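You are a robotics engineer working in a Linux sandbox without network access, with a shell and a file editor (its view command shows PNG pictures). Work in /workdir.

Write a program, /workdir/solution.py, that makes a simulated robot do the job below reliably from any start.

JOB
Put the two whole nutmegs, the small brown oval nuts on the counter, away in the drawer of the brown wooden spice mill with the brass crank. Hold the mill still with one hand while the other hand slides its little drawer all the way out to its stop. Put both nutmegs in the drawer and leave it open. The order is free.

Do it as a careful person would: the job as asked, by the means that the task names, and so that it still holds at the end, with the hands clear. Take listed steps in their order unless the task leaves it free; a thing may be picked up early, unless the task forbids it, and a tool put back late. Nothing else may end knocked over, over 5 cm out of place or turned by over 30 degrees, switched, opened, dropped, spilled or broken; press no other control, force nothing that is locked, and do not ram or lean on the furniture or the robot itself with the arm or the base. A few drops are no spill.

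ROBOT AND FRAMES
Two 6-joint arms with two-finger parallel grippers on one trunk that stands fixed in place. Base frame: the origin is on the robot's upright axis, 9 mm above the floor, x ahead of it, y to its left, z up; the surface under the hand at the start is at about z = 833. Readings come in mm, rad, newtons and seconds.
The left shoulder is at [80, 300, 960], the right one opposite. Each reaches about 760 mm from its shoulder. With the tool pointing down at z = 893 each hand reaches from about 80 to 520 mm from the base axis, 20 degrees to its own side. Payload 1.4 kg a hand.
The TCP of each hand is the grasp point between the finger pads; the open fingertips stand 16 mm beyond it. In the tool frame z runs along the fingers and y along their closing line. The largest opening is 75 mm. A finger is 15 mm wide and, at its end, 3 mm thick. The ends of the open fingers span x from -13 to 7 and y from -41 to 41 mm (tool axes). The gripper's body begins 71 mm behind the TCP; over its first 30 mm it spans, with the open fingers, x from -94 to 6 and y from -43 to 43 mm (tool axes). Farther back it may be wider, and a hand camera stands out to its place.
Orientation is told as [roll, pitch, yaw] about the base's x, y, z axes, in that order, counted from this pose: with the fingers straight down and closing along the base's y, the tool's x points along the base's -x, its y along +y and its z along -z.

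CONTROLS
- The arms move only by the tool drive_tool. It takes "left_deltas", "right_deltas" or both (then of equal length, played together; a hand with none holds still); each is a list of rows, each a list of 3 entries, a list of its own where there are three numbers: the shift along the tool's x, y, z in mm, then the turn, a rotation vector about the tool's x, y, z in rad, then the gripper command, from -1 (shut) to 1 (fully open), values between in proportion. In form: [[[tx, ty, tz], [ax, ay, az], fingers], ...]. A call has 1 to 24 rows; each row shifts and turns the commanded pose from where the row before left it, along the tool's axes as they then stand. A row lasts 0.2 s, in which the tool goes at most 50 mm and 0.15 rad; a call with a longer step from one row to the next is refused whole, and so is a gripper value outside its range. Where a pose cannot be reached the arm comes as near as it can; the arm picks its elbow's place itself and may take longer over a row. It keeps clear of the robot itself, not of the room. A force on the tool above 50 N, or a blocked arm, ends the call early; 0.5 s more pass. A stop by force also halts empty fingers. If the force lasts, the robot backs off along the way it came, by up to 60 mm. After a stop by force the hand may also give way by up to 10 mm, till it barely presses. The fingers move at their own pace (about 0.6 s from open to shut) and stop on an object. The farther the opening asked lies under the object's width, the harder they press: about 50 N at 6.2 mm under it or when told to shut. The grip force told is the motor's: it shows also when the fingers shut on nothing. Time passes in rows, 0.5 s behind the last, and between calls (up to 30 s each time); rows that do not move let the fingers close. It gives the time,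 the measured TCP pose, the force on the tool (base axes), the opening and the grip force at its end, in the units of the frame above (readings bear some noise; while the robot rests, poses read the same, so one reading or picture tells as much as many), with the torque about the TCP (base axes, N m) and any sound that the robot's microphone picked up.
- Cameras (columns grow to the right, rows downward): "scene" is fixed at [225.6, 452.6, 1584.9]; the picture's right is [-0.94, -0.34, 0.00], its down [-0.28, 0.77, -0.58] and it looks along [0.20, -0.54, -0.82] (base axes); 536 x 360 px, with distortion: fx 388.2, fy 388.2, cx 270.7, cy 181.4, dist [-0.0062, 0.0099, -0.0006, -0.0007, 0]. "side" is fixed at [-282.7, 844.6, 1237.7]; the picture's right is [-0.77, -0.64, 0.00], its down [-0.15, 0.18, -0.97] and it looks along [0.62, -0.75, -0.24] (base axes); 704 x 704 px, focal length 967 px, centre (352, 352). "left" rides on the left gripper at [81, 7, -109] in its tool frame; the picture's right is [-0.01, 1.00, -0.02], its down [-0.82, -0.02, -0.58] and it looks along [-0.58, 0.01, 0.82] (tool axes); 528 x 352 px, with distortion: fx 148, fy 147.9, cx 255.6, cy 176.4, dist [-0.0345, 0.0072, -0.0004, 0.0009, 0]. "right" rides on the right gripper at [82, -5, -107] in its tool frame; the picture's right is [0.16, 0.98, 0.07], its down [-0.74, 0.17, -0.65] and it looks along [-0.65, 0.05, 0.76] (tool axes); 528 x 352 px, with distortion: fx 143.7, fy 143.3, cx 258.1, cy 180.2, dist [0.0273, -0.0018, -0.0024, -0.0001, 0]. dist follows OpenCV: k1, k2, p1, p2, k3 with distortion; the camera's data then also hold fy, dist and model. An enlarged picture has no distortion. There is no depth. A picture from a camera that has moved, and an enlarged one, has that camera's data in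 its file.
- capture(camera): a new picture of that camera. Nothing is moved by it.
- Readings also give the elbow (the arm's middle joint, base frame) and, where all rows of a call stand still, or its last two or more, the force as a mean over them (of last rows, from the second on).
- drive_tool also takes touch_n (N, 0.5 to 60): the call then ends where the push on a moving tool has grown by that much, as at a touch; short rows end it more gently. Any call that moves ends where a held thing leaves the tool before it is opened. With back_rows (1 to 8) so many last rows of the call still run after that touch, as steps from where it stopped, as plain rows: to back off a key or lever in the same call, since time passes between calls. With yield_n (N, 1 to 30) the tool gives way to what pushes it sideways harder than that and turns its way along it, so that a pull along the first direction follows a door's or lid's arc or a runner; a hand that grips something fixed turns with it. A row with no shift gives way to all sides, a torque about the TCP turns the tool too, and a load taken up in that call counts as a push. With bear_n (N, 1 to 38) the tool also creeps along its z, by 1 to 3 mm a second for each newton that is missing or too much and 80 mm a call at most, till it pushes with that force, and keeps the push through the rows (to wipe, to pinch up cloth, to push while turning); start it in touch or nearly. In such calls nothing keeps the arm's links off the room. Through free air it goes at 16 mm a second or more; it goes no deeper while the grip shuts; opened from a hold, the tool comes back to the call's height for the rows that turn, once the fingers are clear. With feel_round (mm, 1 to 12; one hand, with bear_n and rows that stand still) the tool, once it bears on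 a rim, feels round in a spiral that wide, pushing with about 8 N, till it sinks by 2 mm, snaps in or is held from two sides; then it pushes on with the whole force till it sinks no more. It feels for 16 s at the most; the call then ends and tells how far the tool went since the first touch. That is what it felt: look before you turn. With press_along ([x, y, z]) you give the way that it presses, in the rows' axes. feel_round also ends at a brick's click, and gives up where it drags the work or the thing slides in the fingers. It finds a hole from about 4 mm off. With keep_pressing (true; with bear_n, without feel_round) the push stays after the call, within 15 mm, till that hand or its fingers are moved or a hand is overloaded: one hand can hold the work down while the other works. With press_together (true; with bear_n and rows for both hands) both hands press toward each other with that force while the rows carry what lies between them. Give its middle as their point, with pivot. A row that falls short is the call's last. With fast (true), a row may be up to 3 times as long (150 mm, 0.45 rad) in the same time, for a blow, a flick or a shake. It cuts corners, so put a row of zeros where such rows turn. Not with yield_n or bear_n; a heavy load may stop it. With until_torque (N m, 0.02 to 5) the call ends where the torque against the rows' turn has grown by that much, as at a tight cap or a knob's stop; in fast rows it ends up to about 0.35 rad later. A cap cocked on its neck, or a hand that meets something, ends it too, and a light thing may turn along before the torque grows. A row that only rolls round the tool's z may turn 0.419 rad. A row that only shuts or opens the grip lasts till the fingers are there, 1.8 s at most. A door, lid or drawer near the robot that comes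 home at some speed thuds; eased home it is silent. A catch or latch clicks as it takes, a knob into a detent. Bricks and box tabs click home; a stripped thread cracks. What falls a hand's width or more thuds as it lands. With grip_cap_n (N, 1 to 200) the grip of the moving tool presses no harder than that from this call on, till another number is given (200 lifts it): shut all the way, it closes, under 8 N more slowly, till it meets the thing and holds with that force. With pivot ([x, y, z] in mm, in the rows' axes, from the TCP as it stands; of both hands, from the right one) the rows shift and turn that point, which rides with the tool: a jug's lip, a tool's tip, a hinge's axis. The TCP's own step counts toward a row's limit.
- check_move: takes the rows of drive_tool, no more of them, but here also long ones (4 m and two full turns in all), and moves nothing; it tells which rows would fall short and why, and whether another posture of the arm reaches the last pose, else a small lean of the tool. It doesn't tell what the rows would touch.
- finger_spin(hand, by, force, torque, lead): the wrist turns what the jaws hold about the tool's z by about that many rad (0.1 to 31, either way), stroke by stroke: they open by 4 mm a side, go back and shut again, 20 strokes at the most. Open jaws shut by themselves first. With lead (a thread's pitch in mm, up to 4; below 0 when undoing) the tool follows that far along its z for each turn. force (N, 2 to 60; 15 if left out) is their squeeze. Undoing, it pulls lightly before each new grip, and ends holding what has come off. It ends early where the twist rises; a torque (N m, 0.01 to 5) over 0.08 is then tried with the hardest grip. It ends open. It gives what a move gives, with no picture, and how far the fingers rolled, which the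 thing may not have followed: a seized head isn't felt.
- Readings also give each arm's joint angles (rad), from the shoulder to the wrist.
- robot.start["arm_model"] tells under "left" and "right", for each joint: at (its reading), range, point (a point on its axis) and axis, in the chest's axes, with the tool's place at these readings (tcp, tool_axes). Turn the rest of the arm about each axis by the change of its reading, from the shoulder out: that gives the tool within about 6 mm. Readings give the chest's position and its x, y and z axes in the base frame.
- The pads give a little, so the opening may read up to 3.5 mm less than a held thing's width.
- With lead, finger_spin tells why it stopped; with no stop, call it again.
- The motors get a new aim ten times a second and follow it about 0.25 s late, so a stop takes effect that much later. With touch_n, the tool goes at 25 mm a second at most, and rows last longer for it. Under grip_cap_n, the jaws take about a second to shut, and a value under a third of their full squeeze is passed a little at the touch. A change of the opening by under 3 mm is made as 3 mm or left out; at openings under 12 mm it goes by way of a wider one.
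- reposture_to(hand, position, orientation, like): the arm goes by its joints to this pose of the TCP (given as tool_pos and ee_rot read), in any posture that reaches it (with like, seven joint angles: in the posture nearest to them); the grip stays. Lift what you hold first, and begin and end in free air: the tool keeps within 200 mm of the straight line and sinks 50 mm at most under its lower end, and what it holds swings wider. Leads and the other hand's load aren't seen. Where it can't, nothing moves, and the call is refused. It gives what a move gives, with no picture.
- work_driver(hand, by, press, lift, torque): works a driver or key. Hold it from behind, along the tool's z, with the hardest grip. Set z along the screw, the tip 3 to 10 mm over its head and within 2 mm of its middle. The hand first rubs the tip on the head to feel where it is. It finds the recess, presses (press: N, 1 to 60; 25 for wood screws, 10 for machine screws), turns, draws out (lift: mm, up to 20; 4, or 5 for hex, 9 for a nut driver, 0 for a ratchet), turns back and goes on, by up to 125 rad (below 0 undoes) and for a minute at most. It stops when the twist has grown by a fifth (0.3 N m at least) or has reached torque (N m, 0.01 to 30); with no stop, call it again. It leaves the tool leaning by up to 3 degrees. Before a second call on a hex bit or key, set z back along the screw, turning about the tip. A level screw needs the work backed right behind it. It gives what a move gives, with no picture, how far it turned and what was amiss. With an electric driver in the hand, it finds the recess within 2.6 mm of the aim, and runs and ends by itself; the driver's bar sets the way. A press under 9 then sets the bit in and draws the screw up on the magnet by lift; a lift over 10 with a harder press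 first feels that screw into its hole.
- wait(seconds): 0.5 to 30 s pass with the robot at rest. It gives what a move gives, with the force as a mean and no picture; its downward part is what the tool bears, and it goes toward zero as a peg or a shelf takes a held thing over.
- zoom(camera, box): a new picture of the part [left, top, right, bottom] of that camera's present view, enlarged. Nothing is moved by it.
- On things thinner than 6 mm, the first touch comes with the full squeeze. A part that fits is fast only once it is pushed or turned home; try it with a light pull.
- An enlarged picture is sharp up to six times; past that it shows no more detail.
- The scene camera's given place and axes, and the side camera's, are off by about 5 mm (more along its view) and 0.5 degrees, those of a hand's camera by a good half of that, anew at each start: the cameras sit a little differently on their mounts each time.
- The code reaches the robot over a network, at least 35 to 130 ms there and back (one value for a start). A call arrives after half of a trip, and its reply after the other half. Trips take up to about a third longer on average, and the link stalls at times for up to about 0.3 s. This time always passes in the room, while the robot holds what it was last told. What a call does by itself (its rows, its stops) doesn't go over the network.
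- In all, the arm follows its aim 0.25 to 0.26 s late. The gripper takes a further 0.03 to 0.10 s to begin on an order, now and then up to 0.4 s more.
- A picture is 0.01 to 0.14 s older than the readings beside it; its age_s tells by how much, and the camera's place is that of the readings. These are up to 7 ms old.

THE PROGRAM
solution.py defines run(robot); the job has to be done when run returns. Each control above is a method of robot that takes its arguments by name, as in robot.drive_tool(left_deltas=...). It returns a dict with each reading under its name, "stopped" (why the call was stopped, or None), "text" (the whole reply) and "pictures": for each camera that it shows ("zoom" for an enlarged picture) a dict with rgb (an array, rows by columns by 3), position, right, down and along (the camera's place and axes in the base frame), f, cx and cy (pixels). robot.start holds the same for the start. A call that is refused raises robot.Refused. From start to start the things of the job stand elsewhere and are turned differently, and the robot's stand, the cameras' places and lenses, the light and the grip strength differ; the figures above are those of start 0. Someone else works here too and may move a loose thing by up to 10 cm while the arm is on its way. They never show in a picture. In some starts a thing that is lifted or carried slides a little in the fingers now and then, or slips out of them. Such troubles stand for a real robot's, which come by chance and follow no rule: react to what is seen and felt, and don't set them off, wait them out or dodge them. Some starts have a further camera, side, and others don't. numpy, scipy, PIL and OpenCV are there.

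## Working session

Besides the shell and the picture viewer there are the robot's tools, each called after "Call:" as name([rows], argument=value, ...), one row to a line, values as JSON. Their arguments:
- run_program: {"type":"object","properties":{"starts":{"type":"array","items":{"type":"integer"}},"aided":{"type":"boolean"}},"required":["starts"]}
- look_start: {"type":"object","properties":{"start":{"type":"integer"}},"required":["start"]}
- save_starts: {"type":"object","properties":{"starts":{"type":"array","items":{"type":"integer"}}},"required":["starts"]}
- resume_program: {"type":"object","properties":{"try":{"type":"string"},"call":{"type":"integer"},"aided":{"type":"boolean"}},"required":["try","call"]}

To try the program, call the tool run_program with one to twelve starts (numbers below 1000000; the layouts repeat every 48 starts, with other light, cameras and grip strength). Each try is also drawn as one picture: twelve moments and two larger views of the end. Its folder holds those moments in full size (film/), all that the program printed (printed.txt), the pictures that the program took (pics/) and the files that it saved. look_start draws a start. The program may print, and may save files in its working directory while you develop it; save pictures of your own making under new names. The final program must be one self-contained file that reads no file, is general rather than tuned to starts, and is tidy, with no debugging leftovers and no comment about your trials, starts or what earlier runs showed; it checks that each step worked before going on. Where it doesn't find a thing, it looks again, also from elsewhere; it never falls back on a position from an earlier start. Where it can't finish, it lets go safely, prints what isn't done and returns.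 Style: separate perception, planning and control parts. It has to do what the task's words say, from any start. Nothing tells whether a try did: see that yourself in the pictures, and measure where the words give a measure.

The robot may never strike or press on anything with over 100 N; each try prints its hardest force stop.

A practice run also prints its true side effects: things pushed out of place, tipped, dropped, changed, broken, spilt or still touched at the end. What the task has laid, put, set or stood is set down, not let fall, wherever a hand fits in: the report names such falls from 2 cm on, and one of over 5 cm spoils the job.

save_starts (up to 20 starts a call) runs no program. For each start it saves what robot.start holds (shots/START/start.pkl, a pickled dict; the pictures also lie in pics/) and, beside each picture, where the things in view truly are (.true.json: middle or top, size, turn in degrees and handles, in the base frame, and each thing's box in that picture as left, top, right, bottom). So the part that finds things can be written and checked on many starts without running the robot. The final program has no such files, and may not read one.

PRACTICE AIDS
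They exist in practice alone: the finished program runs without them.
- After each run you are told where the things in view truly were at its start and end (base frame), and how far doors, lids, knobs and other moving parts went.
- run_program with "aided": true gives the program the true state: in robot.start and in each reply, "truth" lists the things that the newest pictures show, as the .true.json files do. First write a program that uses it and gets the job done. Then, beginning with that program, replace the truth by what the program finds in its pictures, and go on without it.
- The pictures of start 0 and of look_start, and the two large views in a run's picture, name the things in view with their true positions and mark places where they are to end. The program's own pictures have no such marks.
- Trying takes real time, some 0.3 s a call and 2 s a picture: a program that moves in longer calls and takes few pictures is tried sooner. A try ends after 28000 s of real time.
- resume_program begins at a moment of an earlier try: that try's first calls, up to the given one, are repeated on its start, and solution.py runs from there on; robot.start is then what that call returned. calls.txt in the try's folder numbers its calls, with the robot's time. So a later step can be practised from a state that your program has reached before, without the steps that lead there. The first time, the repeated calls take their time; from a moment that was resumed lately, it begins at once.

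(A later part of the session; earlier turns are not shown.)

```bash
cd /workdir && cat parts/p5_room.py parts/p6_path.py
```

```text
def spot_nutmegs(view, mill, height):
    """Pixels and places of the small brown ovals that a picture shows lying free on the counter."""
    blue = view.tone[..., 2]
    free = (view.clear > 0) & ~view.silhouette(mill, 3.0)
    free[[0, -1]], free[:, [0, -1]] = False, False
    labels, _ = ndimage.label((view.brown > 0.3) & (blue < 0.45) & free)
    radius = NUTMEG * mill.scale
    found = []
    for label, box in enumerate(ndimage.find_objects(labels), 1):
        middle = np.array([box[1].start + box[1].stop - 1, box[0].start + box[0].stop - 1]) / 2
        place = view.meet(middle, height + radius)
        if np.hypot(place[0], abs(place[1]) - 300) > 1000:
            continue
        span = int(2.5 * np.abs(view.project(place + radius * np.eye(3)) - middle).max()) + 3
        window = tuple(slice(max(part.start - span, 0), part.stop + span) for part in box)
        seed = labels[window] == label
        dark, ground = np.percentile(blue[window][seed], 50), np.percentile(blue[window][free[window]], 65)
        patches, _ = ndimage.label((blue[window] < 0.58 * dark + 0.42 * ground) & free[window])
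        blob = patches == max(np.bincount(patches[seed]).argmax(), 1)
        if blob.sum() < 8 or blob.sum() > blob[1:-1, 1:-1].sum() or ground < max(0.35, 2 * dark):
            continue
        red, green, _ = view.tone[window][blob].mean(0)
        if red > 2.05 * green or view.brown[window][blob].mean() < 0.35:
            continue
        apart = ndimage.distance_transform_edt(~blob)
        ring = view.tone[window][(apart > 0.15 * span) & (apart < 0.4 * span) & free[window]]
        plain = (ring[:, 2] > 0.6 * ground) & (ring.max(1) < 1.3 * ring.min(1))
        if np.mean(~free[window][apart == 1]) > 0.15 or plain.sum() <= 0.8 * len(ring):
            continue
        pixels = np.argwhere(blob)[:, ::-1] + [window[1].start, window[0].start]
        cloud = view.rays(pixels.astype(float)) * norm(place - view.pose[:3, 3]) / radius
        spread, axes = np.linalg.eigh(np.cov(cloud.T))
        halves = ((cloud - cloud.mean(0)) @ axes[:, 2] > 0) & (spread[2] > 0.72)
        for half in np.unique(halves):
            narrow, long = 2 * np.sqrt(np.abs(np.linalg.eigvalsh(np.cov(cloud[halves == half].T, ddof=0))[1:]))
            if 0.68 < narrow < 1.35 and long < 1.7:
                found.append(pixels[halves == half].mean(0))
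    found = np.array([pixel for k, pixel in enumerate(found) if all(norm(pixel - seen) > 3 for seen in found[:k])])
    return found.reshape(-1, 2), view.meet(found.reshape(-1, 2), height + radius)


def counter_marks(view, mill, height):
    """1 where a picture shows bare counter (large, even, whitish patches), -1 where another thing, 0 if unsure."""
    logs = np.log(view.tone)
    light = cv2.GaussianBlur(logs.mean(-1), (0, 0), 0.7)
    tint = cv2.GaussianBlur(logs - logs.mean(-1, keepdims=True), (0, 0), 1.3)
    change = np.hypot(*np.gradient(light)) + 2.5 * norm(np.hypot(*np.gradient(tint, axis=(0, 1))))
    whitish = (light > -1.1) & (norm(tint) < 0.13) & (view.clear > 0)
    limit = max(0.024, 2.6 * np.percentile(change[whitish], 30)) if whitish.any() else 0.0
    labels, count = ndimage.label(ndimage.binary_opening(whitish & (change < limit), np.ones((3, 3))))
    spots = view.project(np.stack(grid(np.arange(-300.0, 1100, 10), np.arange(-1200.0, 1200, 10), [height]), -1))
    column, row = np.round(spots[view.shows(spots)]).astype(int).T
    large = np.bincount(labels[row, column], minlength=count + 1) > 400
    large[0] = False
    bare, even = (ndimage.binary_dilation(mask, np.ones((5, 5))) & whitish for mask in (large[labels], labels > 0))
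    return (bare * 1.0 - ~(even | (view.clear == 0) | view.silhouette(mill, 10.0))).astype(np.float32)


class Room:
    """What stands in the way: the counter up to its front edge, all on it that was not seen through, and the robot's stand."""

    CELL = 10.0
    STAND = (Block((-115, -435, 0), (155, 435, 860)), Block((-85, -35, 0), (-15, 35, 1500), 30.0),
             Block((-110, -125, 1465), (170, 125, 1650)))

    def __init__(self, views, mill, height, nutmegs):
        self.height = height
        self.origin = np.array([-300.0, -1100.0, height])
        self.sights = [(view, counter_marks(view, mill, height)) for view in views]
        cells = self.origin + self.CELL * np.stack(np.meshgrid(range(131), range(221), [0], indexing="ij"), -1)[:, :, 0]
        bare, covered = self.votes(cells)
        self.inward, self.edge = self.front_edge(np.sqrt(bare / (bare + covered + 0.1)), bare + covered > 0, mill)
        solid = (bare <= 0.22 * covered) & (self.depth(cells) > 25)
        solid &= MILL["plinth"].distance(mill.local(cells)) > np.where(covered > 0, 25, 90)
        for nutmeg in nutmegs:
            solid &= norm(cells - nutmeg) > 34
        solid = ndimage.binary_opening(solid, np.ones((3, 3)))
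        bare, covered = self.votes(cells[solid][:, None] + self.CELL * np.arange(int(29 * mill.scale))[:, None] * UP)
        self.tops = np.full(solid.shape, -1)
        self.tops[solid] = np.cumsum(np.where(bare > 0.22 * covered, -1, 1), 1).argmax(1) + 1
        real = (self.tops > 7) | ndimage.binary_erosion(solid, np.ones((5, 5)))
        self.tops[~ndimage.binary_propagation(real, mask=solid)] = -1
        along = np.cross(UP, self.inward)
        ends = np.array([[60, 300, 0], [60, -300, 0], mill.pose[:3, 3]]) @ along
        beside = (cells @ along < ends.min() - 280) | (cells @ along > ends.max() + 280)
        self.tops[beside & (self.depth(cells) <= 25)] = 32
        levels = np.arange(64)
        cupboards = (self.depth(cells) > 270 * mill.scale)[..., None] & (levels > 43 * mill.scale)
        empty = (levels > self.tops[..., None]) & ~cupboards
        self.field = (ndimage.distance_transform_edt(empty) - 0.3).astype(np.float32) * self.CELL

    def votes(self, points):
        """From how many places bare counter was seen behind these points, and from how many something else."""
        places = {}
        for view, marks in self.sights:
            pixels = view.project(points)
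            key = id(view) if view.camera in HANDS else view.camera
            places[key] = places.get(key, 0) + sample(marks, pixels) * view.shows(pixels)
        return sum(vote > 0.4 for vote in places.values()), sum(vote < -0.4 for vote in places.values())

    def front_edge(self, share, seen, mill):
        """The line between robot and mill with the most bare counter behind it and the least before it."""
        angle, depth = grid(np.radians(np.arange(-110, 111, 1.0)), np.arange(40.0, 420, 5))
        inward = heading(angle)
        edge = inward @ mill.pose[:3, 3] - depth
        possible = edge > 60 * inward[:, 0] + 300 * np.abs(inward[:, 1]) + 50
        inward, edge, depth = inward[possible], edge[possible], depth[possible]
        line = (mill.pose[:3, 3] - depth[:, None] * inward)[:, None] + np.cross(UP, inward)[:, None] * np.arange(-450, 451, 30)[:, None]
        lean = ((share - 0.55) * seen).astype(np.float32)
        score = sum(np.sign(step) * sample(lean, (line + step * inward[:, None] - self.origin)[..., 1::-1] / self.CELL).sum(1)
                    for step in (-40, -20, -6, 6, 20, 40))
        return inward[score.argmax()], edge[score.argmax()]

    def depth(self, points):
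        """How far points lie behind the counter's front edge."""
        return points @ self.inward - self.edge

    def above(self, points):
        """Distance of points from the counter and the cabinets under it."""
        rise, before = points[..., 2] - self.height, -35 - self.depth(points)
        return np.where(before > 0, np.hypot(before, np.maximum(rise, 0)), rise)

    def distance(self, points):
        """Distance of points from all else."""
        index = np.moveaxis((points - self.origin) / self.CELL, -1, 0)
        nearest = ndimage.map_coordinates(self.field, index, order=1, mode="nearest")
        return np.min([nearest] + [part.distance(points) for part in self.STAND], 0)


def agreed_nutmegs(views, mill, height):
    """The places on the counter where most pictures show a nutmeg, best first."""
    sightings = [(place, view) for view in views for place in spot_nutmegs(view, mill, height)[1]]
    groups = []
    for place, view in sorted(sightings, key=lambda seen: unit(seen[0] - seen[1].pose[:3, 3])[2]):
        misses = [norm(np.cross(group[0][0] - place, unit(place - view.pose[:3, 3])))
                  if all(view is not seen for _, seen in group) else np.inf for group in groups]
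        if min(misses, default=np.inf) < 14:
            groups[np.argmin(misses)].append((place, view))
        else:
            groups.append([(place, view)])

    def support(group):
        pixels = [(view, view.project(group[0][0])) for view in views]
        bare = sum(view.shows(pixel) and sample(view.tone, pixel)[2] > 0.7 for view, pixel in pixels
                   if all(view is not seen for _, seen in group))
        return len(group) - 0.7 * bare

    return [group[0][0] for group in sorted(groups, key=support, reverse=True) if support(group) > 0]


# ----------------------------------------------------------------------------------------------
# Planning
# ----------------------------------------------------------------------------------------------

JOINT_LEVERS = np.array([500.0, 500.0, 400.0, 250.0, 200.0, 125.0])
PLACE_LEVERS = np.array([1.0, 1.0, 150.0])


def fill_in(path, levers, step):
    """Points along a path's legs, at most a step (mm, at the levers) apart."""
    legs = [np.linspace(a, b, int(norm((b - a) * levers) / step) + 2)[1:] for a, b in zip(path, path[1:])]
    return np.concatenate([[path[0]]] + legs)


def find_path(start, goal, levers, clearance, margin, rounds):
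    """Waypoints from start to goal that keep a margin, less near the ends if these are tight; None if none are found."""
    at_start, at_goal = clearance(np.array([start, goal])) - 2.0
    random = np.random.default_rng(0)

    def free(line):
        from_start, to_goal = norm((line - start) * levers), norm((line - goal) * levers)
        return clearance(line) >= np.minimum(np.minimum(at_start + 0.07 * from_start, at_goal + 0.07 * to_goal), margin)

    def grow(tree, target):
        branch = min(tree, key=lambda nodes: norm((nodes[-1] - target) * levers))
        line = fill_in([branch[-1], target], levers, 12.0)
        count = np.cumprod(free(line)).sum()
        if count == len(line) or count > 3:
            tree.append(branch + [line[count - 1 if count == len(line) else count - 2]])
        return count == len(line)

    trees = [[start]], [[goal]]
    for attempt in range(rounds):
        near, far = trees[attempt % 2], trees[1 - attempt % 2]
        if grow(far, near[-1][-1]):
            break
        spread = min(50 + 4 * attempt, 220) / levers
        grow(far, start + random.random() * (goal - start) + spread * random.normal(size=len(start)))
    else:
        return None
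    path = trees[0][-1] + trees[1][-1][-2::-1]
    for _ in range(30 if len(path) > 2 else 0):
        i, j = np.sort(random.choice(len(path) - 1, 2, replace=False))
        a, b = (path[k] + random.random() * (path[k + 1] - path[k]) for k in (i, j))
        if free(fill_in([a, b], levers, 12.0)).all():
            path = path[:i + 1] + [a, b] + path[j + 1:]
    return path


@dataclass
class Grasps:
    """Tool poses in the axes of a thing, the ways back to where their approaches begin, their merits, and the opening."""
    poses: np.ndarray
    backs: np.ndarray
    merit: np.ndarray
    width: float

    def __getitem__(self, which):
        return Grasps(self.poses[which], self.backs[which], self.merit[which], self.width)

    def __len__(self):
        return len(self.merit)

    def before(self, share=1.0):
        return shifted(self.poses, share * self.backs)

    def rated(self, gain, usable):
        """The usable ones with their merit raised, best first."""
        better = replace(self, merit=self.merit + gain)[usable]
        return better[np.argsort(-better.merit)]

    def spread(self, count, apart):
        """So many of the best, leaving out those that are turned nearly as a better one."""
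        left, chosen = np.argsort(-self.merit), []
        while len(left) and len(chosen) < count:
            chosen.append(left[0])
            left = left[np.sum(self.poses[left, :3, :3] * self.poses[left[0], :3, :3], (1, 2)) < 1 + 2 * np.cos(apart)]
        return self[np.array(chosen, int)]

    def clear_of(self, mill, body, touching=()):
        """Those whose approach keeps the hand off the mill; the fingers may come close to the parts named."""
        centres, radii = body.hand(self.width)
        fingers = np.arange(len(radii)) < 2 * len(FINGER)
        radii = radii + np.where(fingers, 1.5 + 0.05 * np.maximum(-centres[:, 2], 0), 5.0)
        left, room = self, np.full(len(self), np.inf)
        for share in (0.0, 0.3, 0.65, 1.0):
            points = apply(left.before(share), centres)
            spare = np.concatenate([mill.distance(points[:, fingers], touching), mill.distance(points[:, ~fingers])], 1)
            room = np.minimum(room, (spare - radii).min(1))
            left, room = left[room > 0], room[room > 0]
        return left.rated(ramp(room, 0, 6) - 1, room > 0)


def slanted(slopes, bearings, rolls):
    """Tool poses at the origin that point down by these angles (degrees), along these bearings, with these rolls."""
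    slope, toward, roll = np.radians(grid(slopes, bearings, rolls))
    along = np.cos(slope)[:, None] * heading(toward) - np.sin(slope)[:, None] * UP
    return tool_frame(np.zeros(3), along, heading(toward + np.pi / 2)) @ frame(turn(roll[:, None] * UP))


def rim_grasps(scale, body):
    """Pinching the hopper's wall, one finger inside."""
    around, lean, side = grid(np.radians(np.arange(0, 360, 6.0)), np.radians(np.arange(-60, 61, 10.0)), [1, -1])
    outward = heading(around)
    down = -np.cos(HOPPER_SLOPE) * UP - np.sin(HOPPER_SLOPE) * outward
    normal = np.cos(HOPPER_SLOPE) * outward - np.sin(HOPPER_SLOPE) * UP
    tangent = np.cross(UP, outward)
    poses = tool_frame(np.zeros(3), np.cos(lean)[:, None] * down + np.sin(lean)[:, None] * tangent, side[:, None] * normal)
    pad = apply(poses, fill_in(np.array(PAD), 1.0, 2.0))
    depth, aside = np.sum(pad * down[:, None], -1), np.sum(pad * tangent[:, None], -1)
    sink = 21.0 * scale - depth.max(1)
    aside[depth + sink[:, None] < 0] = np.nan
    low, high = np.nanmin(aside, 1), np.nanmax(aside, 1)
    hopper = MILL["hopper"]
    rim = scale * (hopper.radii[1] * outward + (hopper.foot[2] + hopper.length) * UP)
    poses = shifted(poses, rim - 3.0 * normal + sink[:, None] * down - (low + high)[:, None] / 2 * tangent)
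    grasps = Grasps(poses, -55.0 * down, -0.4 * lean ** 2, 26.0)[high - low < 46 * scale]
    return grasps.clear_of(Mill(frame(), scale), body, ("hopper",))


def knob_grasps(scale, body):
    """Pinching the drawer's knob across its rim."""
    poses = slanted(np.arange(15, 91, 6.0), np.arange(60, 301, 8.0), np.arange(0, 360, 6.0))
    poses = poses[np.abs(poses[:, 0, 1]) < 0.12]
    poses = shifted(poses @ frame(position=[2, 0, -6]), scale * KNOB)
    closing = poses[:, :3, 1]
    backs = [0.5, 0, 0.6] - 0.5 * poses[:, :3, 2]
    backs = 45 * unit(backs - closing * np.sum(backs * closing, -1, keepdims=True))
    grasps = Grasps(poses, backs, -2 * np.abs(closing[:, 0]) - 0.4 * closing[:, 2] ** 2, 20 * scale + 16)
    centres, radii = body.hand(grasps.width)
    grasps = grasps[(apply(poses, centres)[..., 2] - radii).min(1) > 5]
    return grasps.clear_of(Mill(frame(), scale), body, ("knob",))


def pick_grasps(scale, body):
    """Pinching a nutmeg whose middle is at the origin, with the fingertips just off the counter."""
    poses = slanted(np.arange(20, 91, 5.0), np.arange(0, 360, 10.0), np.arange(0, 360, 10.0)) @ frame(position=-IN_HAND)
    tips = [(x, y, 16) for x in (-6, 6) for y in (-14, 14)]
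    lowest = apply(poses, tips)[..., 2].min(1) + NUTMEG * scale
    poses = shifted(poses, np.maximum(-lowest, 0)[:, None] * UP)
    held = inverse(poses)[:, :3, 3]
    inside = np.minimum(6 - np.abs(held[:, 0]), 15 - held[:, 2])
    centres, radii = body.hand(22)
    spare = (apply(poses, centres)[..., 2] + NUTMEG * scale - radii)[:, radii > 3].min(1)
    merit = ramp(inside, 1.5, 6) + 0.5 * ramp(spare, 2, 12) - 1.5 - 1.5 * np.abs(poses[:, 2, 1]) - 0.4 * (1 + poses[:, 2, 2])
    return Grasps(poses, 60 * unit(UP - 0.5 * poses[:, :3, 2]), merit, 20 * scale + 22)[(inside > 1.5) & (spare > 3)]


def drop_grasps(scale, body):
    """Holding a nutmeg low in the open drawer, on either side of its middle."""
    poses = slanted(np.arange(24, 91, 8.0), np.arange(60, 301, 12.0), np.arange(0, 360, 20.0)) @ frame(position=-IN_HAND)
    out, aside, fall = grid([78.0, 90.0], [-12.0, 0.0, 12.0], [6.0, 15.0, 32.0])
    spots = scale * np.stack([out, aside, np.full_like(out, DRAWER_FLOOR + NUTMEG)], -1) + fall[:, None] * UP
    merit = np.repeat(-0.15 * (fall > 10) - 1.5 * (fall > 20) - 0.2 * (aside == 0), len(poses))
    poses = shifted(poses, spots[:, None]).reshape(-1, 4, 4)
    grasps = Grasps(poses, 58 * scale * unit(UP - 0.3 * poses[:, :3, 2]), merit, 20 * scale + 9)
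    return grasps.clear_of(Mill(frame(), scale, TRAVEL), body)
```

```bash
cd /workdir && cat parts/p7_plan.py parts/p8_rig.py
```

```text
LIFT = 25.0
HIGH_LIFT = 45.0


@dataclass
class Haul:
    """A hand's grip on the mill and the places (x, y, turn) to carry it through; a single one if it stays."""
    hand: str
    grip: Grasps
    places: list


class Planner:
    """Chooses grasps, places for the mill and collision-free ways from what is known of the scene."""

    def __init__(self, world):
        self.world = world
        self.room = None
        self.nutmegs = []
        self.random = np.random.default_rng(1)
        self.rims, self.knobs, self.picks, self.drops = (
            make(world.mill().scale, world.bodies["left"]) for make in (rim_grasps, knob_grasps, pick_grasps, drop_grasps))

    def solve(self, hand, poses):
        return self.world.bodies[hand].arm.solve(poses)

    def slack(self, hand, joints):
        return self.world.bodies[hand].arm.slack(joints - self.world[hand, "joints"])

    def nutmeg_distance(self, points, but=None):
        others = [nutmeg for nutmeg in self.nutmegs if but is None or norm(nutmeg - but) > 15]
        return np.min([norm(points - nutmeg) - 13 for nutmeg in others] + [np.full(points.shape[:-1], 999.0)], 0)

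    def arm_clearance(self, hand, joints, width, mill, second):
        """Room (mm) that an arm has from the clutter and the second arm, and, but for its hand, from counter and mill."""
        centres, radii = self.world.bodies[hand].balls(joints, width)
        large = np.flatnonzero((radii > 10.5) | (radii < 2.2))
        arm = 2 * len(FINGER) + len(PALM)
        nearest = [self.room.distance(centres) - radii - 8, mill.distance(centres[..., arm:, :]) - radii[arm:] - 4,
                   2 * (self.room.above(centres[..., arm:, :]) - radii[arm:] - 2)]
        if second is not None:
            kept = (second[1] > 10.5) | (second[1] < 2.2)
            apart = cdist(centres[..., large, :].reshape(-1, 3), second[0][kept]) - second[1][kept]
            nearest.append(apart.min(1).reshape(centres.shape[:-2] + large.shape) - radii[large] - 20)
        return np.concatenate(nearest, -1).min(-1)

    def way_to(self, hand, goal, width):
        """Joint waypoints through free air to a posture."""
        mill, second = self.world.mill(), self.world.balls(other(hand))
        centres, radii = self.world.bodies[hand].hand(width)

        def clearance(joints):
            points = apply(self.world.bodies[hand].arm.pose(joints), centres)
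            near = np.min([mill.distance(points), self.room.above(points), self.nutmeg_distance(points) + 8], 0)
            return np.min([self.arm_clearance(hand, joints, width, mill, second), (near - radii).min(-1) - 4,
                           500 * self.slack(hand, joints)], 0)

        for margin in (24.0, 10.0):
            path = find_path(self.world.joints(hand), goal, JOINT_LEVERS, clearance, margin, 200)
            if path is not None:
                return path
        raise Failure(f"the {hand} arm finds no free way")

    def reach(self, hand, grasps, *poses):
        """The least slack of the joints at each grasp and before it, with the thing at these poses or stacks of poses."""
        return np.min([self.slack(hand, self.solve(hand, pose[..., None, :, :] @ grasps.before(share)))
                       for pose in poses for share in (0, 1)], 0)

    def usable(self, hand, grasps, poses, mill, second=None, count=150):
        """The grasps that a hand can take, unhindered, on a thing at each of these poses; best first."""
        slack = self.reach(hand, grasps, *poses)
        grasps = grasps.rated(ease(slack), slack > 0.02)
        if len(grasps) > count:
            grasps = grasps[np.unique((np.linspace(0, 1, count) ** 2 * (len(grasps) - count)).astype(int) + np.arange(count))]
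        if not len(grasps):
            return grasps
        tools = np.array([pose @ grasps.before(share) for pose in poses for share in (0, 1)])
        room = self.arm_clearance(hand, self.solve(hand, tools), grasps.width, mill, second).min(0)
        centres, radii = self.world.bodies[hand].hand(grasps.width)
        nutmegs = (self.nutmeg_distance(apply(tools, centres), poses[0][:3, 3]) - radii).min((0, 2))
        return grasps.rated(0.8 * ramp(room, 0, 25) + 0.7 * ramp(nutmegs, -4, 5) - 1.5, room > 0)

    def pick(self, hand, nutmeg, second=None):
        """The ways to pick up a nutmeg."""
        mill, place = self.world.mill(), frame(position=nutmeg)
        grasps = self.usable(hand, self.picks, [place], mill, second, 400)
        centres, radii = self.world.bodies[hand].hand(grasps.width)
        room = np.min([(mill.distance(apply(place @ grasps.before(share), centres)) - radii).min(-1) for share in (0, 1)], 0)
        return grasps.rated(0.5 * ramp(room, 5, 20) - 0.5, room > 5)

    def drop(self, hand, mill, second=None, taken=()):
        """The ways to set a nutmeg into the open drawer, preferably away from the spots taken."""
        spots = apply(self.drops.poses, IN_HAND)
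        crowded = sum(0.6 * ramp(norm((spots - spot)[:, :2]), 24, 10) for spot in taken)
        return self.usable(hand, replace(self.drops, merit=self.drops.merit - crowded), [mill.pose], mill, second)

    def pull(self, hand, mill, second=None):
        """The ways to take the knob and pull it beyond the drawer's stop."""
        poses = [mill.pose @ frame(position=[out * mill.scale, 0, 0]) for out in (mill.slide, TRAVEL + 8)]
        return self.usable(hand, self.knobs, poses, mill, second, 60)

    def grips(self, hand):
        """The ways to take the mill where it stands."""
        mill = self.world.mill()
        return self.usable(hand, self.rims, [mill.pose], mill, count=400)

    def pose_at(self, places, lift=0.0):
        """The mill's poses at places (x, y, turn)."""
        places = np.asarray(places)
        return frame(turn(places[..., 2:] * UP), places * [1, 1, 0] + (self.world.counter() + np.asarray(lift))[..., None] * UP)

    def borne(self, places):
        """Whether the counter bears the mill at these places."""
        return self.room.depth(np.asarray(places) * [1, 1, 0]) > 72 * self.world.mill().scale

    def mill_clearance(self, poses, mill):
        """Room (mm) that the mill has, at these poses, from clutter, nutmegs and the arms' bases."""
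        centres, radii = mill.bulk()
        points = apply(poses, centres)
        bases = [norm((points - body.arm.base)[..., :2]) - 110 for body in self.world.bodies.values()]
        return (np.min([self.room.distance(points) - 5, self.nutmeg_distance(points), *bases], 0) - radii).min(-1)

    def carry_way(self, hand, grip, goal):
        """Places through which a hand can carry the mill to a goal; None if there are none."""
        mill, second = self.world.mill(), self.world.balls(other(hand))
        start = place_of(mill.pose)

        def clearance(places):
            poses = self.pose_at(places, np.where(self.borne(places), LIFT, HIGH_LIFT))
            joints = self.solve(hand, poses @ grip.poses)
            arm = self.arm_clearance(hand, joints, 6.0, replace(mill, pose=frame()), second)
            return np.min([arm, self.mill_clearance(self.pose_at(places, 10.0), mill), 300 * self.slack(hand, joints)], 0)

        short = wrap(goal[2] - start[2])
        for change in (short, short - 2 * np.pi * np.sign(short))[:1 + (abs(short) > 2)]:
            path = find_path(start, np.array([*goal[:2], start[2] + change]), PLACE_LEVERS, clearance, 15.0, 24)
            if path is not None:
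                return path
        return None

    def places_for(self, hand, slide):
        """Free places that a hand might bring the mill to, and what the trip to each costs."""
        mill = replace(self.world.mill(), slide=slide)
        steps = np.concatenate([np.arange(-850.0, -60, 45), np.arange(-60, 61, 30), np.arange(85, 851, 45)])
        change = np.stack(grid(steps, steps, np.radians(np.arange(-180, 180, 15))), -1)
        places = place_of(mill.pose) + change
        away = norm(places[:, :2] - self.world.bodies[hand].arm.base[:2])
        near = (away > 270) & (away < 680) & (places[:, 0] > 100)
        places, change = places[near], change[near]
        room = self.mill_clearance(self.pose_at(places), mill)
        cost = (1.0 + norm(change[:, :2]) / 300 + np.abs(change[:, 2]) / 2.5 + 2.5 * ~self.borne(places)
                + 0.5 * ramp(room, 40, 15))
        return places[room > 15], cost[room > 15]

    def promise(self, hand, grasps, *poses):
        """For stacks of a thing's poses, the merit of the best of these grasps that is within reach."""
        best = np.full(len(poses[0]), -np.inf)
        near = np.flatnonzero(norm(poses[0][:, :2, 3] - self.world.bodies[hand].arm.base[:2]) < 800)
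        for part in np.array_split(near, len(near) // 1000 + 1):
            slack = self.reach(hand, grasps, *(pose[part] for pose in poses))
            best[part] = np.where(slack > 0.05, grasps.merit + ease(slack), -np.inf).max(1, initial=-np.inf)
        return best

    def hauls(self, hand, grips, places, gain, count=10):
        """Some promising trips to places of a given gain, each with the grips that last through it."""
        lifts = np.where(self.borne(places), LIFT, HIGH_LIFT)
        some = np.argsort(-gain)[:min(3000, np.isfinite(gain).sum())]
        score = gain[some] + self.promise(hand, grips.spread(50, 0.2), self.pose_at(places[some], lifts[some] - 45))
        for _ in range(count):
            if not np.isfinite(score.max(initial=-np.inf)):
                return
            k = some[score.argmax()]
            score[norm(offset(places[some], places[k]) * PLACE_LEVERS) < 60] = -np.inf
            mill = replace(self.world.mill(), pose=self.pose_at(places[k], 0 if lifts[k] == LIFT else HIGH_LIFT))
            lasting = grips if lifts[k] == LIFT else replace(grips, backs=grips.backs * 0.01)
            lasting = self.usable(hand, lasting, [mill.pose], mill)
            yield k, mill, replace(lasting, backs=55 * unit(lasting.backs)).spread(4, 0.35)

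    def first_possible(self, plans, wanted):
        """The best of some plans (score, hand, grip, place or None) for which there is a way."""
        for _, hand, grip, place in sorted(plans, key=lambda plan: -plan[0])[:25]:
            way = [place_of(self.world.mill().pose)] if place is None else self.carry_way(hand, grip, place)
            if way is not None:
                return Haul(hand, grip, way)
        raise Failure(f"no way was found to {wanted}")

    def opening(self):
        """Which hand is to hold the mill, how and where, so that the other one can pull the drawer."""
        now, plans = self.world.mill(), []

        def consider(hand, grips, mill, place, cost):
            for k in range(len(grips)):
                holder = self.world.bodies[hand].balls(self.solve(hand, mill.pose @ grips.poses[k]), 6.0)
                pulls = self.pull(other(hand), mill, holder)
                if len(pulls):
                    plans.append((grips.merit[k] + pulls.merit[0] - cost, hand, grips[k], place))

        grips = {hand: self.grips(hand) for hand in HANDS}
        for hand in HANDS:
            consider(hand, grips[hand].spread(10, 0.3), now, None, 0.0)
        for hand in HANDS:
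            if len(grips[hand]) and all(plan[0] < -1.4 for plan in plans):
                places, cost = self.places_for(hand, TRAVEL)
                poses = self.pose_at(places, np.where(self.borne(places), 0, HIGH_LIFT))
                gain = self.promise(other(hand), self.knobs.spread(40, 0.3), poses) - cost
                for k, mill, lasting in self.hauls(hand, grips[hand], places, gain):
                    consider(hand, lasting, mill, places[k], cost[k])
        return self.first_possible(plans, "hold the mill with one hand and pull its drawer with the other")

    def parking(self, grips, home, nutmegs):
        """A trip, with one of these grips of each hand, to where these nutmegs can be put in, or home if there are none."""
        picks = [{hand: self.pick(hand, nutmeg).merit.max(initial=-np.inf) for hand in HANDS} for nutmeg in nutmegs]
        picks = [pick for pick in picks if np.isfinite(max(pick.values()))]

        def stowing(drop):
            return sum(np.max([pick[hand] + drop[hand] for hand in HANDS], 0).clip(-12) for pick in picks)

        plans = []
        for hand in grips:
            change = np.stack(grid(np.arange(-24.0, 25, 12), np.arange(-24.0, 25, 12), np.radians([-12, -6, 0, 6, 12])), -1)
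            change = change[norm(change[:, :2]) < 28]
            places = home + change
            room = self.mill_clearance(self.pose_at(places), self.world.mill())
            edge = self.room.depth(places * [1, 1, 0]) - 60 * self.world.mill().scale
            cost = norm(change * PLACE_LEVERS) / 80 + 0.06 * np.maximum(15 - room, 0) + 0.03 * np.maximum(25 - edge, 0)
            if picks:
                more, trip = self.places_for(hand, TRAVEL)
                places, cost = np.vstack([places, more[self.borne(more)]]), np.append(cost, trip[self.borne(more)])
            poses = self.pose_at(places)
            gain = stowing({name: self.promise(name, self.drops.spread(40, 0.3), poses) for name in HANDS}) - cost
            for k, mill, lasting in self.hauls(hand, grips[hand], places, gain):
                mill = replace(mill, pose=poses[k])
                worth = stowing({name: self.drop(name, mill).merit.max(initial=-np.inf) for name in HANDS}) - cost[k]
                plans += [(lasting.merit[n] + worth, hand, lasting[n], places[k]) for n in range(len(lasting))]
        return self.first_possible(plans, "set the mill down where it is wanted")

    def rest(self, hand, eye):
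        """A drawn-in posture that leaves the mill in sight from a place."""
        mill = self.world.mill()
        joints = np.tile(DRAWN_IN, (9, 1))
        joints[:, 0] = np.linspace(-0.8, 0.8, 9)
        centres, radii = self.world.bodies[hand].balls(joints, FULL_OPENING)
        room = (np.minimum(self.room.distance(centres), mill.distance(centres)) - radii).min(1)
        room = np.minimum(room, (cdist(centres.reshape(-1, 3), self.world.balls(other(hand))[0]).reshape(9, -1)).min(1) - 80)
        sight = (norm(np.cross(centres - eye, unit(mill.world([0, 0, 70]) - eye))) - radii) / norm(centres - eye)
        outward = joints[:, 0] * np.sign(self.world.bodies[hand].arm.base[1])
        return joints[np.argmax(3 * ramp(room, 0, 90) + ramp(sight.min(1), 0, 0.2) - 0.5 * np.abs(outward - 0.2))]

    def viewpoint(self, hand, lens, target, used):
        """A posture whose camera looks steeply down on a target and its surroundings, from none of the places used."""
        body, mill = self.world.bodies[hand], self.world.mill()
        joints = self.random.uniform([-1.6, -0.6, 0.45, 0.6, -1.2, -1.85], [1.6, 0.6, 1.5, 1.65, 1.2, 1.85], (12000, 6))
        cameras = body.arm.pose(joints) @ body.camera
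        ring = heading(np.arange(8) * np.pi / 4)
        points = target + np.vstack([ring[::2] * 80, [190 * UP], ring * 170, ring * 300])
        shown = lens.shows(lens.pixels(apply(inverse(cameras), points)), 12)
        sight = cameras[:, :3, 3] - target
        score = (2 * shown[:, :5].mean(1) + shown[:, 5:].mean(1) + 1.5 * unit(sight)[:, 2] - ramp(norm(sight), 330, 200)
                 - norm((joints - self.world.joints(hand)) * JOINT_LEVERS) / 2500
                 - sum(0.6 * ramp(norm(cameras[:, :3, 3] - eye), 250, 0) for eye in used))
        joints = joints[np.argsort(-score)[:600]]
        centres, radii = body.balls(joints, FULL_OPENING)
        room = np.minimum(self.arm_clearance(hand, joints, FULL_OPENING, mill, self.world.balls(other(hand))),
                          (np.minimum(mill.distance(centres), self.room.above(centres) + 30) - radii).min(1))
        return joints[np.argmax(np.minimum(room, 55))]


def ease(slack):
    """What a posture loses in merit for being near the joints' limits."""
    return 1.2 * np.sqrt(ramp(slack, 0.02, 0.25)) - 1.2


def place_of(pose):
    return np.array([*pose[:2, 3], bearing(pose[:3, 0])])


def offset(places, origin):
    """The shift and the shorter turn from one place to others."""
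    change = places - origin
    change[..., 2] = wrap(change[..., 2])
    return change


# ----------------------------------------------------------------------------------------------
# Control
# ----------------------------------------------------------------------------------------------

STIFFNESS = np.array([80e3, 80e3, 80e3, 10e3, 10e3, 10e3])


class Rig:
    """Drives the soft arms to true poses and takes pictures, keeping the world's estimate up to date."""

    def __init__(self, robot):
        self.robot = robot
        self.state = robot.start
        chest = np.array(self.state["chest position"])
        self.arms = {hand: Arm(self.state["arm_model"][hand], chest) for hand in HANDS}
        cameras = {hand: inverse(self.reading(hand)) @ View(hand, self.state["pictures"][hand]).told for hand in HANDS}
        self.world = World({hand: Body(self.arms[hand], cameras[hand]) for hand in HANDS})
        self.take(self.state)
        self.command = dict(self.world.angles)
        self.opening = dict.fromkeys(HANDS, FULL_OPENING)
        self.load = dict.fromkeys(HANDS, (0.0, np.zeros(3)))

    def reading(self, hand):
        """The tool's pose as the motors tell it."""
        axes = Rotation.from_euler("xyz", self.state[hand + "_ee_rot"]).as_matrix() * [-1, 1, -1]
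        return frame(axes, self.state[hand + "_tool_pos"])

    def take(self, state):
        self.state = state
        for hand in HANDS:
            self.world.moved(hand, self.arms[hand].solve(self.reading(hand)), state[hand + "_width"])

    def motor_angles(self, hand, poses):
        """What the motors read when the tool truly has these poses."""
        return self.arms[hand].solve(poses @ inverse(nudge(self.world[hand, "play"]))) - self.world[hand, "joints"]

    def brace(self, hand, angles):
        """By how much the command has to lead these angles to bear the hand's load."""
        weight, centre = self.load[hand]
        heights = apply(self.arms[hand].pose(angles[..., None, :] + 1e-4 * np.eye(7, 6)), centre)[..., 2]
        return weight * (heights[..., :6] - heights[..., 6:]) / 1e-4 / STIFFNESS

    def play(self, hand, commands, **options):
        """Command these joint angles, one set a row. False if the robot stopped or fell short."""
        fingers = float(np.clip(2 * self.opening[hand] / FULL_OPENING - 1, -1, 1))
        for first in range(0, len(commands), 24):
            angles = np.array([self.command[hand], *commands[first:first + 24]])
            poses = self.arms[hand].pose(angles)
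            rows = [[step[:3, 3].tolist(), turn_vector(step[:3, :3]).tolist(), fingers]
                    for step in inverse(poses[:-1]) @ poses[1:]]
            self.take(self.robot.drive_tool(**{hand + "_deltas": rows}, **options))
            self.command[hand] = angles[-1]
            if self.state["stopped"] or "out of reach" in self.state["text"]:
                self.command[hand] = self.world.angles[hand]
                return False
        return True

    def sweep(self, hand, commands, pace, **options):
        """Run through closely spaced joint angles at up to pace mm a row, easing in and out."""
        arm = self.arms[hand]
        commands = np.vstack([self.command[hand], np.clip(commands, arm.low + [0.02, 0.02, 0.2, 0.02, 0.02, 0.02], arm.high - 0.02)])
        poses = arm.pose(commands)
        steps = inverse(poses[:-1]) @ poses[1:]
        swiftest = min(pace / 200, 0.13)
        cost = np.max([norm(steps[:, :3, 3]) / pace, norm(turn_vector(steps[:, :3, :3])) / swiftest,
                       np.abs(np.diff(commands, axis=0)).max(1) / (1.5 * swiftest)], 0)
        done = np.concatenate([[0], np.cumsum(cost + 1e-6)])
        count = int(np.ceil(done[-1])) + (2 if done[-1] > 1.5 else 0)
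        speed = np.minimum(np.minimum(np.arange(count) + 1, count - np.arange(count)), 3)
        places = np.cumsum(speed) / speed.sum() * done[-1]
        return self.play(hand, np.stack([np.interp(places, done, joint) for joint in commands.T], -1), **options)

    def follow(self, hand, path, pace=35.0):
        """Run along true joint angles through free air."""
        line = fill_in(path, JOINT_LEVERS, 5.0)[1:]
        lead = np.linspace(1, 0, len(line) + 1)[1:, None] * (self.command[hand] - self.world.angles[hand])
        return self.sweep(hand, line - self.world[hand, "joints"] + lead, pace)

    def trace(self, hand, poses, pace, **options):
        """Run through closely spaced true poses, keeping the lead that the command has now."""
        now, angles = self.world.angles[hand], self.motor_angles(hand, poses)
        lead = self.command[hand] - now - self.brace(hand, now)
        return self.sweep(hand, angles + self.brace(hand, angles) + lead, pace, **options)

    def glide(self, hand, target, pace=10.0, **options):
        return self.trace(hand, between(self.world.tool(hand), target, np.linspace(0, 1, 9)[1:]), pace, **options)

    def move(self, hand, target, pace=10.0, within=1.2, tries=3):
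        """Go straight to a true pose, work off what the soft joints leave, and tell how far off the tool ends."""
        self.glide(hand, target, pace)
        for _ in range(tries):
            distance, angle = gap(self.world.tool(hand), target)
            if (distance < within and angle < 0.03) or distance > 20:
                break
            self.glide(hand, between(self.world.tool(hand), target, 0.8), pace)
        return gap(self.world.tool(hand), target)[0]

    def bear(self, hand, weight, centre, pace=6.0):
        """Let the hand take up a weight (N) that acts at a point in its axes; below 0 it presses down."""
        before = self.brace(hand, self.world.angles[hand])
        self.load[hand] = weight, centre
        change = self.brace(hand, self.world.angles[hand]) - before
        self.sweep(hand, self.command[hand] + np.linspace(0, 1, 9)[1:, None] * change, pace)

    def relax(self, hand, share=1.0):
        """Bring the command back to where the hand is, so that it stops pushing."""
        self.load[hand] = 0.0, np.zeros(3)
        change = self.world.angles[hand] - self.command[hand]
        self.sweep(hand, self.command[hand] + np.linspace(0, share, 5)[1:, None] * change, 5.0)

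    def fingers(self, hand, opening, **options):
        self.opening[hand] = opening
        self.play(hand, [self.command[hand]] * 3, **options)
        return self.world.width[hand]

    def view(self, camera, box=None):
        """A new picture, enlarged if a box is given."""
        if box is None:
            picture = self.robot.capture(camera=camera)["pictures"][camera]
        else:
            picture = self.robot.zoom(camera=camera, box=[int(edge) for edge in box])["pictures"]["zoom"]
        return self.world.masked(View(camera, picture))
```

```bash
cd /workdir && cat parts/x_dbg.py parts/e5.py dev/lib.py dev/common.py dev/t_plan.py dev/show.sh
```

```text
import pickle, builtins, time
np.set_printoptions(precision=1,suppress=True,linewidth=200)
_out=open("out.txt","w")
def say(*a): builtins.print(*a,file=_out,flush=True)
def things(r):
    T=r['truth']; return T['things'] if isinstance(T,dict) else T
def true_mill(r):
    m=[o for o in things(r) if o['name']=='spice mill'][0]
    return Mill(frame(turn(UP*np.radians(m['yaw']-90)),[*m['centre'][:2],m['foot_top_z'][0]]),(m['size'][0]/120+m['size'][2]/142.2)/2)
class Spy:
    def __init__(s,robot): s.r=robot; s.start=robot.start; s.Refused=robot.Refused; s.log=[('start',{},robot.start)]; s.last=None
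    def __getattr__(s,name):
        def call(**kw):
            R=getattr(s.r,name)(**kw); s.log.append((name,kw,R)); s.last=R
            if name=='drive_tool':
                for h in HANDS:
                    if h+'_deltas' in kw:
                        extra=[l for l in R['text'].split('\n') if not l.startswith(('t:','left_','right_','chest')) and 'joints allow' not in l]
                        say('   #%d %s n%d t%.0f'%(len(s.log)-1,h[0],len(kw[h+'_deltas']),R['t']),np.array(R[h+'_tool_pos']),'F',np.array(R[h+'_contact_force']),'w',R[h+'_width'],int(R[h+'_grip_force']),' | '.join(extra)[:260])
            else: say('   #%d'%(len(s.log)-1),name,kw if name!='check_move' else '')
            return R
        return call
    def save(s): pickle.dump(s.log,open('log.pkl','wb'))
    def truth(s):
        if 'truth' in s.last: say('   TRUE',[(o['name'][-6:],o['centre'],o.get('yaw'),o.get('tilt'),o.get('now')) for o in things(s.last) if ('mill' in o['name'] or 'nutmeg' in o['name']) and 'centre' in o])
def run(robot):
    robot=Spy(robot)
    try: main(robot)
    finally: robot.save()
def box_of(v,c,rad):
    p=v.project(c+rad*np.vstack([np.eye(3),-np.eye(3)])); lo=np.maximum(p.min(0),0); hi=np.minimum(p.max(0),v.size)
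    return [*lo,*hi] if (hi-lo).min()>20 else None
def main(robot):
    rig=Rig(robot); w=rig.world; mill=true_mill(robot.start); c=mill.world([0,0,90])
    fixed=[k for k in ('scene','side') if k in robot.start['pictures']]
    def posture(h,b):
        sg=1 if h=='left' else -1; b=b*sg
        roll=1 if b<.2 else -1
        return np.array([sg*np.clip(b+roll*.85,-.3,1.),-.3,.75,1.6,0,1.9*roll*sg])
    for h in HANDS:
        q=w.joints(h); b=bearing(c-rig.arms[h].base)
        rig.follow(h,[q,np.array([q[0],-.45,1.75,1.65,0,q[5]]),np.array([q[0],-.55,1.1,1.65,0,0]),posture(h,b)])
    for k in fixed+list(HANDS):
        v=rig.view(k); b=box_of(v,c,150)
        if b: rig.view(k,b)
        if k in HANDS:
            b=box_of(v,c+150*heading(bearing(c)+np.pi/2)-60*UP,380)
            if b: rig.view(k,b)
    for h in HANDS:
        rig.follow(h,[w.joints(h),posture(h,bearing(c-rig.arms[h].base)+.6)]); rig.view(h)
    for k in fixed: rig.view(k)
from common import *
import sys, time
np.set_printoptions(precision=2,suppress=True,linewidth=170)
_src=''.join(open(f).read() for f in sorted(glob.glob('/workdir/parts/p*.py')))
if open('/workdir/dev/sol.py').read()!=_src: open('/workdir/dev/sol.py','w').write(_src)
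from sol import *
import sol
def tmill(s):
    T=truth(load(s)[1]); return Mill(frame(turn(UP*T['ang']),[*T['c'],T['z']]),(T['size'][0]/120+T['size'][2]/142.2)/2)
def draw(v,mill,pose=None,k=1):
    pose=v.pose if pose is None else pose
    im=cv2.resize((255*(v.rgb/255)**.7*(0.7+0.3*v.clear[...,None]*np.array([1,1,0])+np.array([0,0,.3]))).astype(np.uint8),None,fx=k,fy=k,interpolation=cv2.INTER_CUBIC)
    o=mill_outline(mill,pose[:3,3]); px=v.project(o.on(mill),pose)
    for p,ou in zip(px,o.outer):
        if abs(p).max()<5000: cv2.circle(im,tuple((((p+.5)*k-.5)*16).astype(int)),14,(0,255,0) if ou else (0,255,255),-1,16,4)
    return im
def rd(d,h): return frame(Rotation.from_euler("xyz", d[h + "_ee_rot"]).as_matrix()*[-1,1,-1], d[h + "_tool_pos"])
def mkworld(d):
    B={h:Body(Arm(d['arm_model'][h],np.array(d['chest position'])),inverse(rd(d,h))@View(h,d['pictures'][h]).pose) for h in HANDS}
    w=World(B)
    for h in HANDS: w.moved(h,B[h].arm.solve(rd(d,h)),d[h+'_width'])
    return w
import pickle, json, glob, os, numpy as np, cv2
def load(s):
    d=pickle.load(open(f'/workdir/shots/{s}/start.pkl','rb'))
    t=json.load(open(f'/workdir/shots/{s}/pics/000_scene.true.json'))['things']
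    return d,t
def starts():
    return sorted(int(os.path.basename(p)) for p in glob.glob('/workdir/shots/*'))
def sheet(ims,cols,path):
    h=max(i.shape[0] for i in ims); w=max(i.shape[1] for i in ims)
    rows=(len(ims)+cols-1)//cols
    S=np.zeros((rows*h,cols*w,3),np.uint8)
    for k,i in enumerate(ims):
        S[(k//cols)*h:(k//cols)*h+i.shape[0],(k%cols)*w:(k%cols)*w+i.shape[1]]=i
    cv2.imwrite(path,S[...,::-1])
def label(im,s):
    im=np.ascontiguousarray(im).copy()
    cv2.putText(im,str(s),(4,16),cv2.FONT_HERSHEY_SIMPLEX,0.5,(0,0,0),3); cv2.putText(im,str(s),(4,16),cv2.FONT_HERSHEY_SIMPLEX,0.5,(255,255,0),1)
    return im
def truth(t):
    m=[o for o in t if o['name']=='spice mill'][0]
    nuts=[o for o in t if o['name']=='nutmeg']
    ang=np.radians(m['yaw']-90)
    return dict(c=np.array(m['centre'][:2]),z=m['foot_top_z'][0],s=m['size'][0]/120,ang=ang,size=m['size'],nuts=[np.array(n['centre']) for n in nuts],nutyaw=[n['yaw'] for n in nuts],nutsize=[n['size'] for n in nuts])
import os; os.environ['OPENBLAS_NUM_THREADS']='1'
from lib import *
from t_room import plot_room
def setup(s):
    d,t=load(s); w=mkworld(d); m=tmill(s); N=truth(t)['nuts']
    w['size']=[m.pose[2,3],m.scale*843/m.pose[2,3]]; w.put_mill(m.pose); w.loosen('size',[0,0],0.)
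    V=[w.masked(View(c,d['pictures'][c])) for c in d['pictures'] if c not in HANDS]
    for v in V: w.see_mill(v)
    room=Room(V,m,w.counter(),N)
    cells=room.origin+10*np.stack(np.meshgrid(range(131),range(221),[0],indexing='ij'),-1)[:,:,0]
    dep=room.depth(cells); room.tops[(dep>25)&(dep<330*m.scale)&(norm(cells-m.pose[:3,3])<800)]=-1
    for o in t:
        if 'foot_top_z' in o and abs(o['foot_top_z'][0]-room.height)<12 and 'mill' not in o['name'] and o['name']!='nutmeg':
            room.tops[norm((cells-o['centre'])[...,:2])<np.mean(o['size'][:2])/2+10]=o['size'][2]/10+4
    room.field=(ndimage.distance_transform_edt(np.arange(64)>room.tops[...,None])-.3).astype(np.float32)*10
    for h in HANDS: w.moved(h,DRAWN_IN,75)
    t0=time.time(); P=Planner(w); P.room=room; P.nutmegs=N; P.t=time.time()-t0
    return w,P,m,N
if __name__=='__main__':
  for s in map(int,sys.argv[1:]):
    w,P,m,N=setup(s); home=place_of(m.pose); t0=time.time(); line='%2d'%s
    if s==0: print([len(g) for g in (P.rims,P.knobs,P.picks,P.drops)],P.t)
    def tell(H):
        o=offset(H.places[-1],home); return ' %s m%.1f n%d d%d t%d%s'%(H.hand[0],H.grip.merit,len(H.places),norm(o[:2]),np.degrees(o[2]),'' if P.borne(H.places[-1]) else ' AIR')
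    try:
        line+=' picks '+' '.join('/'.join('%.1f'%P.pick(h,n).merit.max(initial=-9) for h in HANDS) for n in N)
        H=P.opening(); line+=' | open'+tell(H)+' %.0fs'%(time.time()-t0)
        w.put_mill(P.pose_at(H.places[-1])); w['works']=[TRAVEL,0]
        if len(H.places)>1:
            H=P.parking({H.hand:replace(H.grip,merit=np.zeros(()))[None]},home,N); line+=' | park'+tell(H); w.put_mill(P.pose_at(H.places[-1]))
        line+=' | drop '+'/'.join('%.1f'%P.drop(h,w.mill()).merit.max(initial=-9) for h in HANDS)
    except Failure as e: line+=' FAIL '+str(e)[:40]
    print(line.replace('-9.0','x'),'%.0fs'%(time.time()-t0),flush=True)
sed -e "s/('nutmeg'[^)]*),\? \?//g; s/('drawer', \[[^]]*\], None, None,/(drawer/; s/(' crank', \[[^]]*\], None, None,/(crank/; s/\.0\b//g" | cut -c1-200
```

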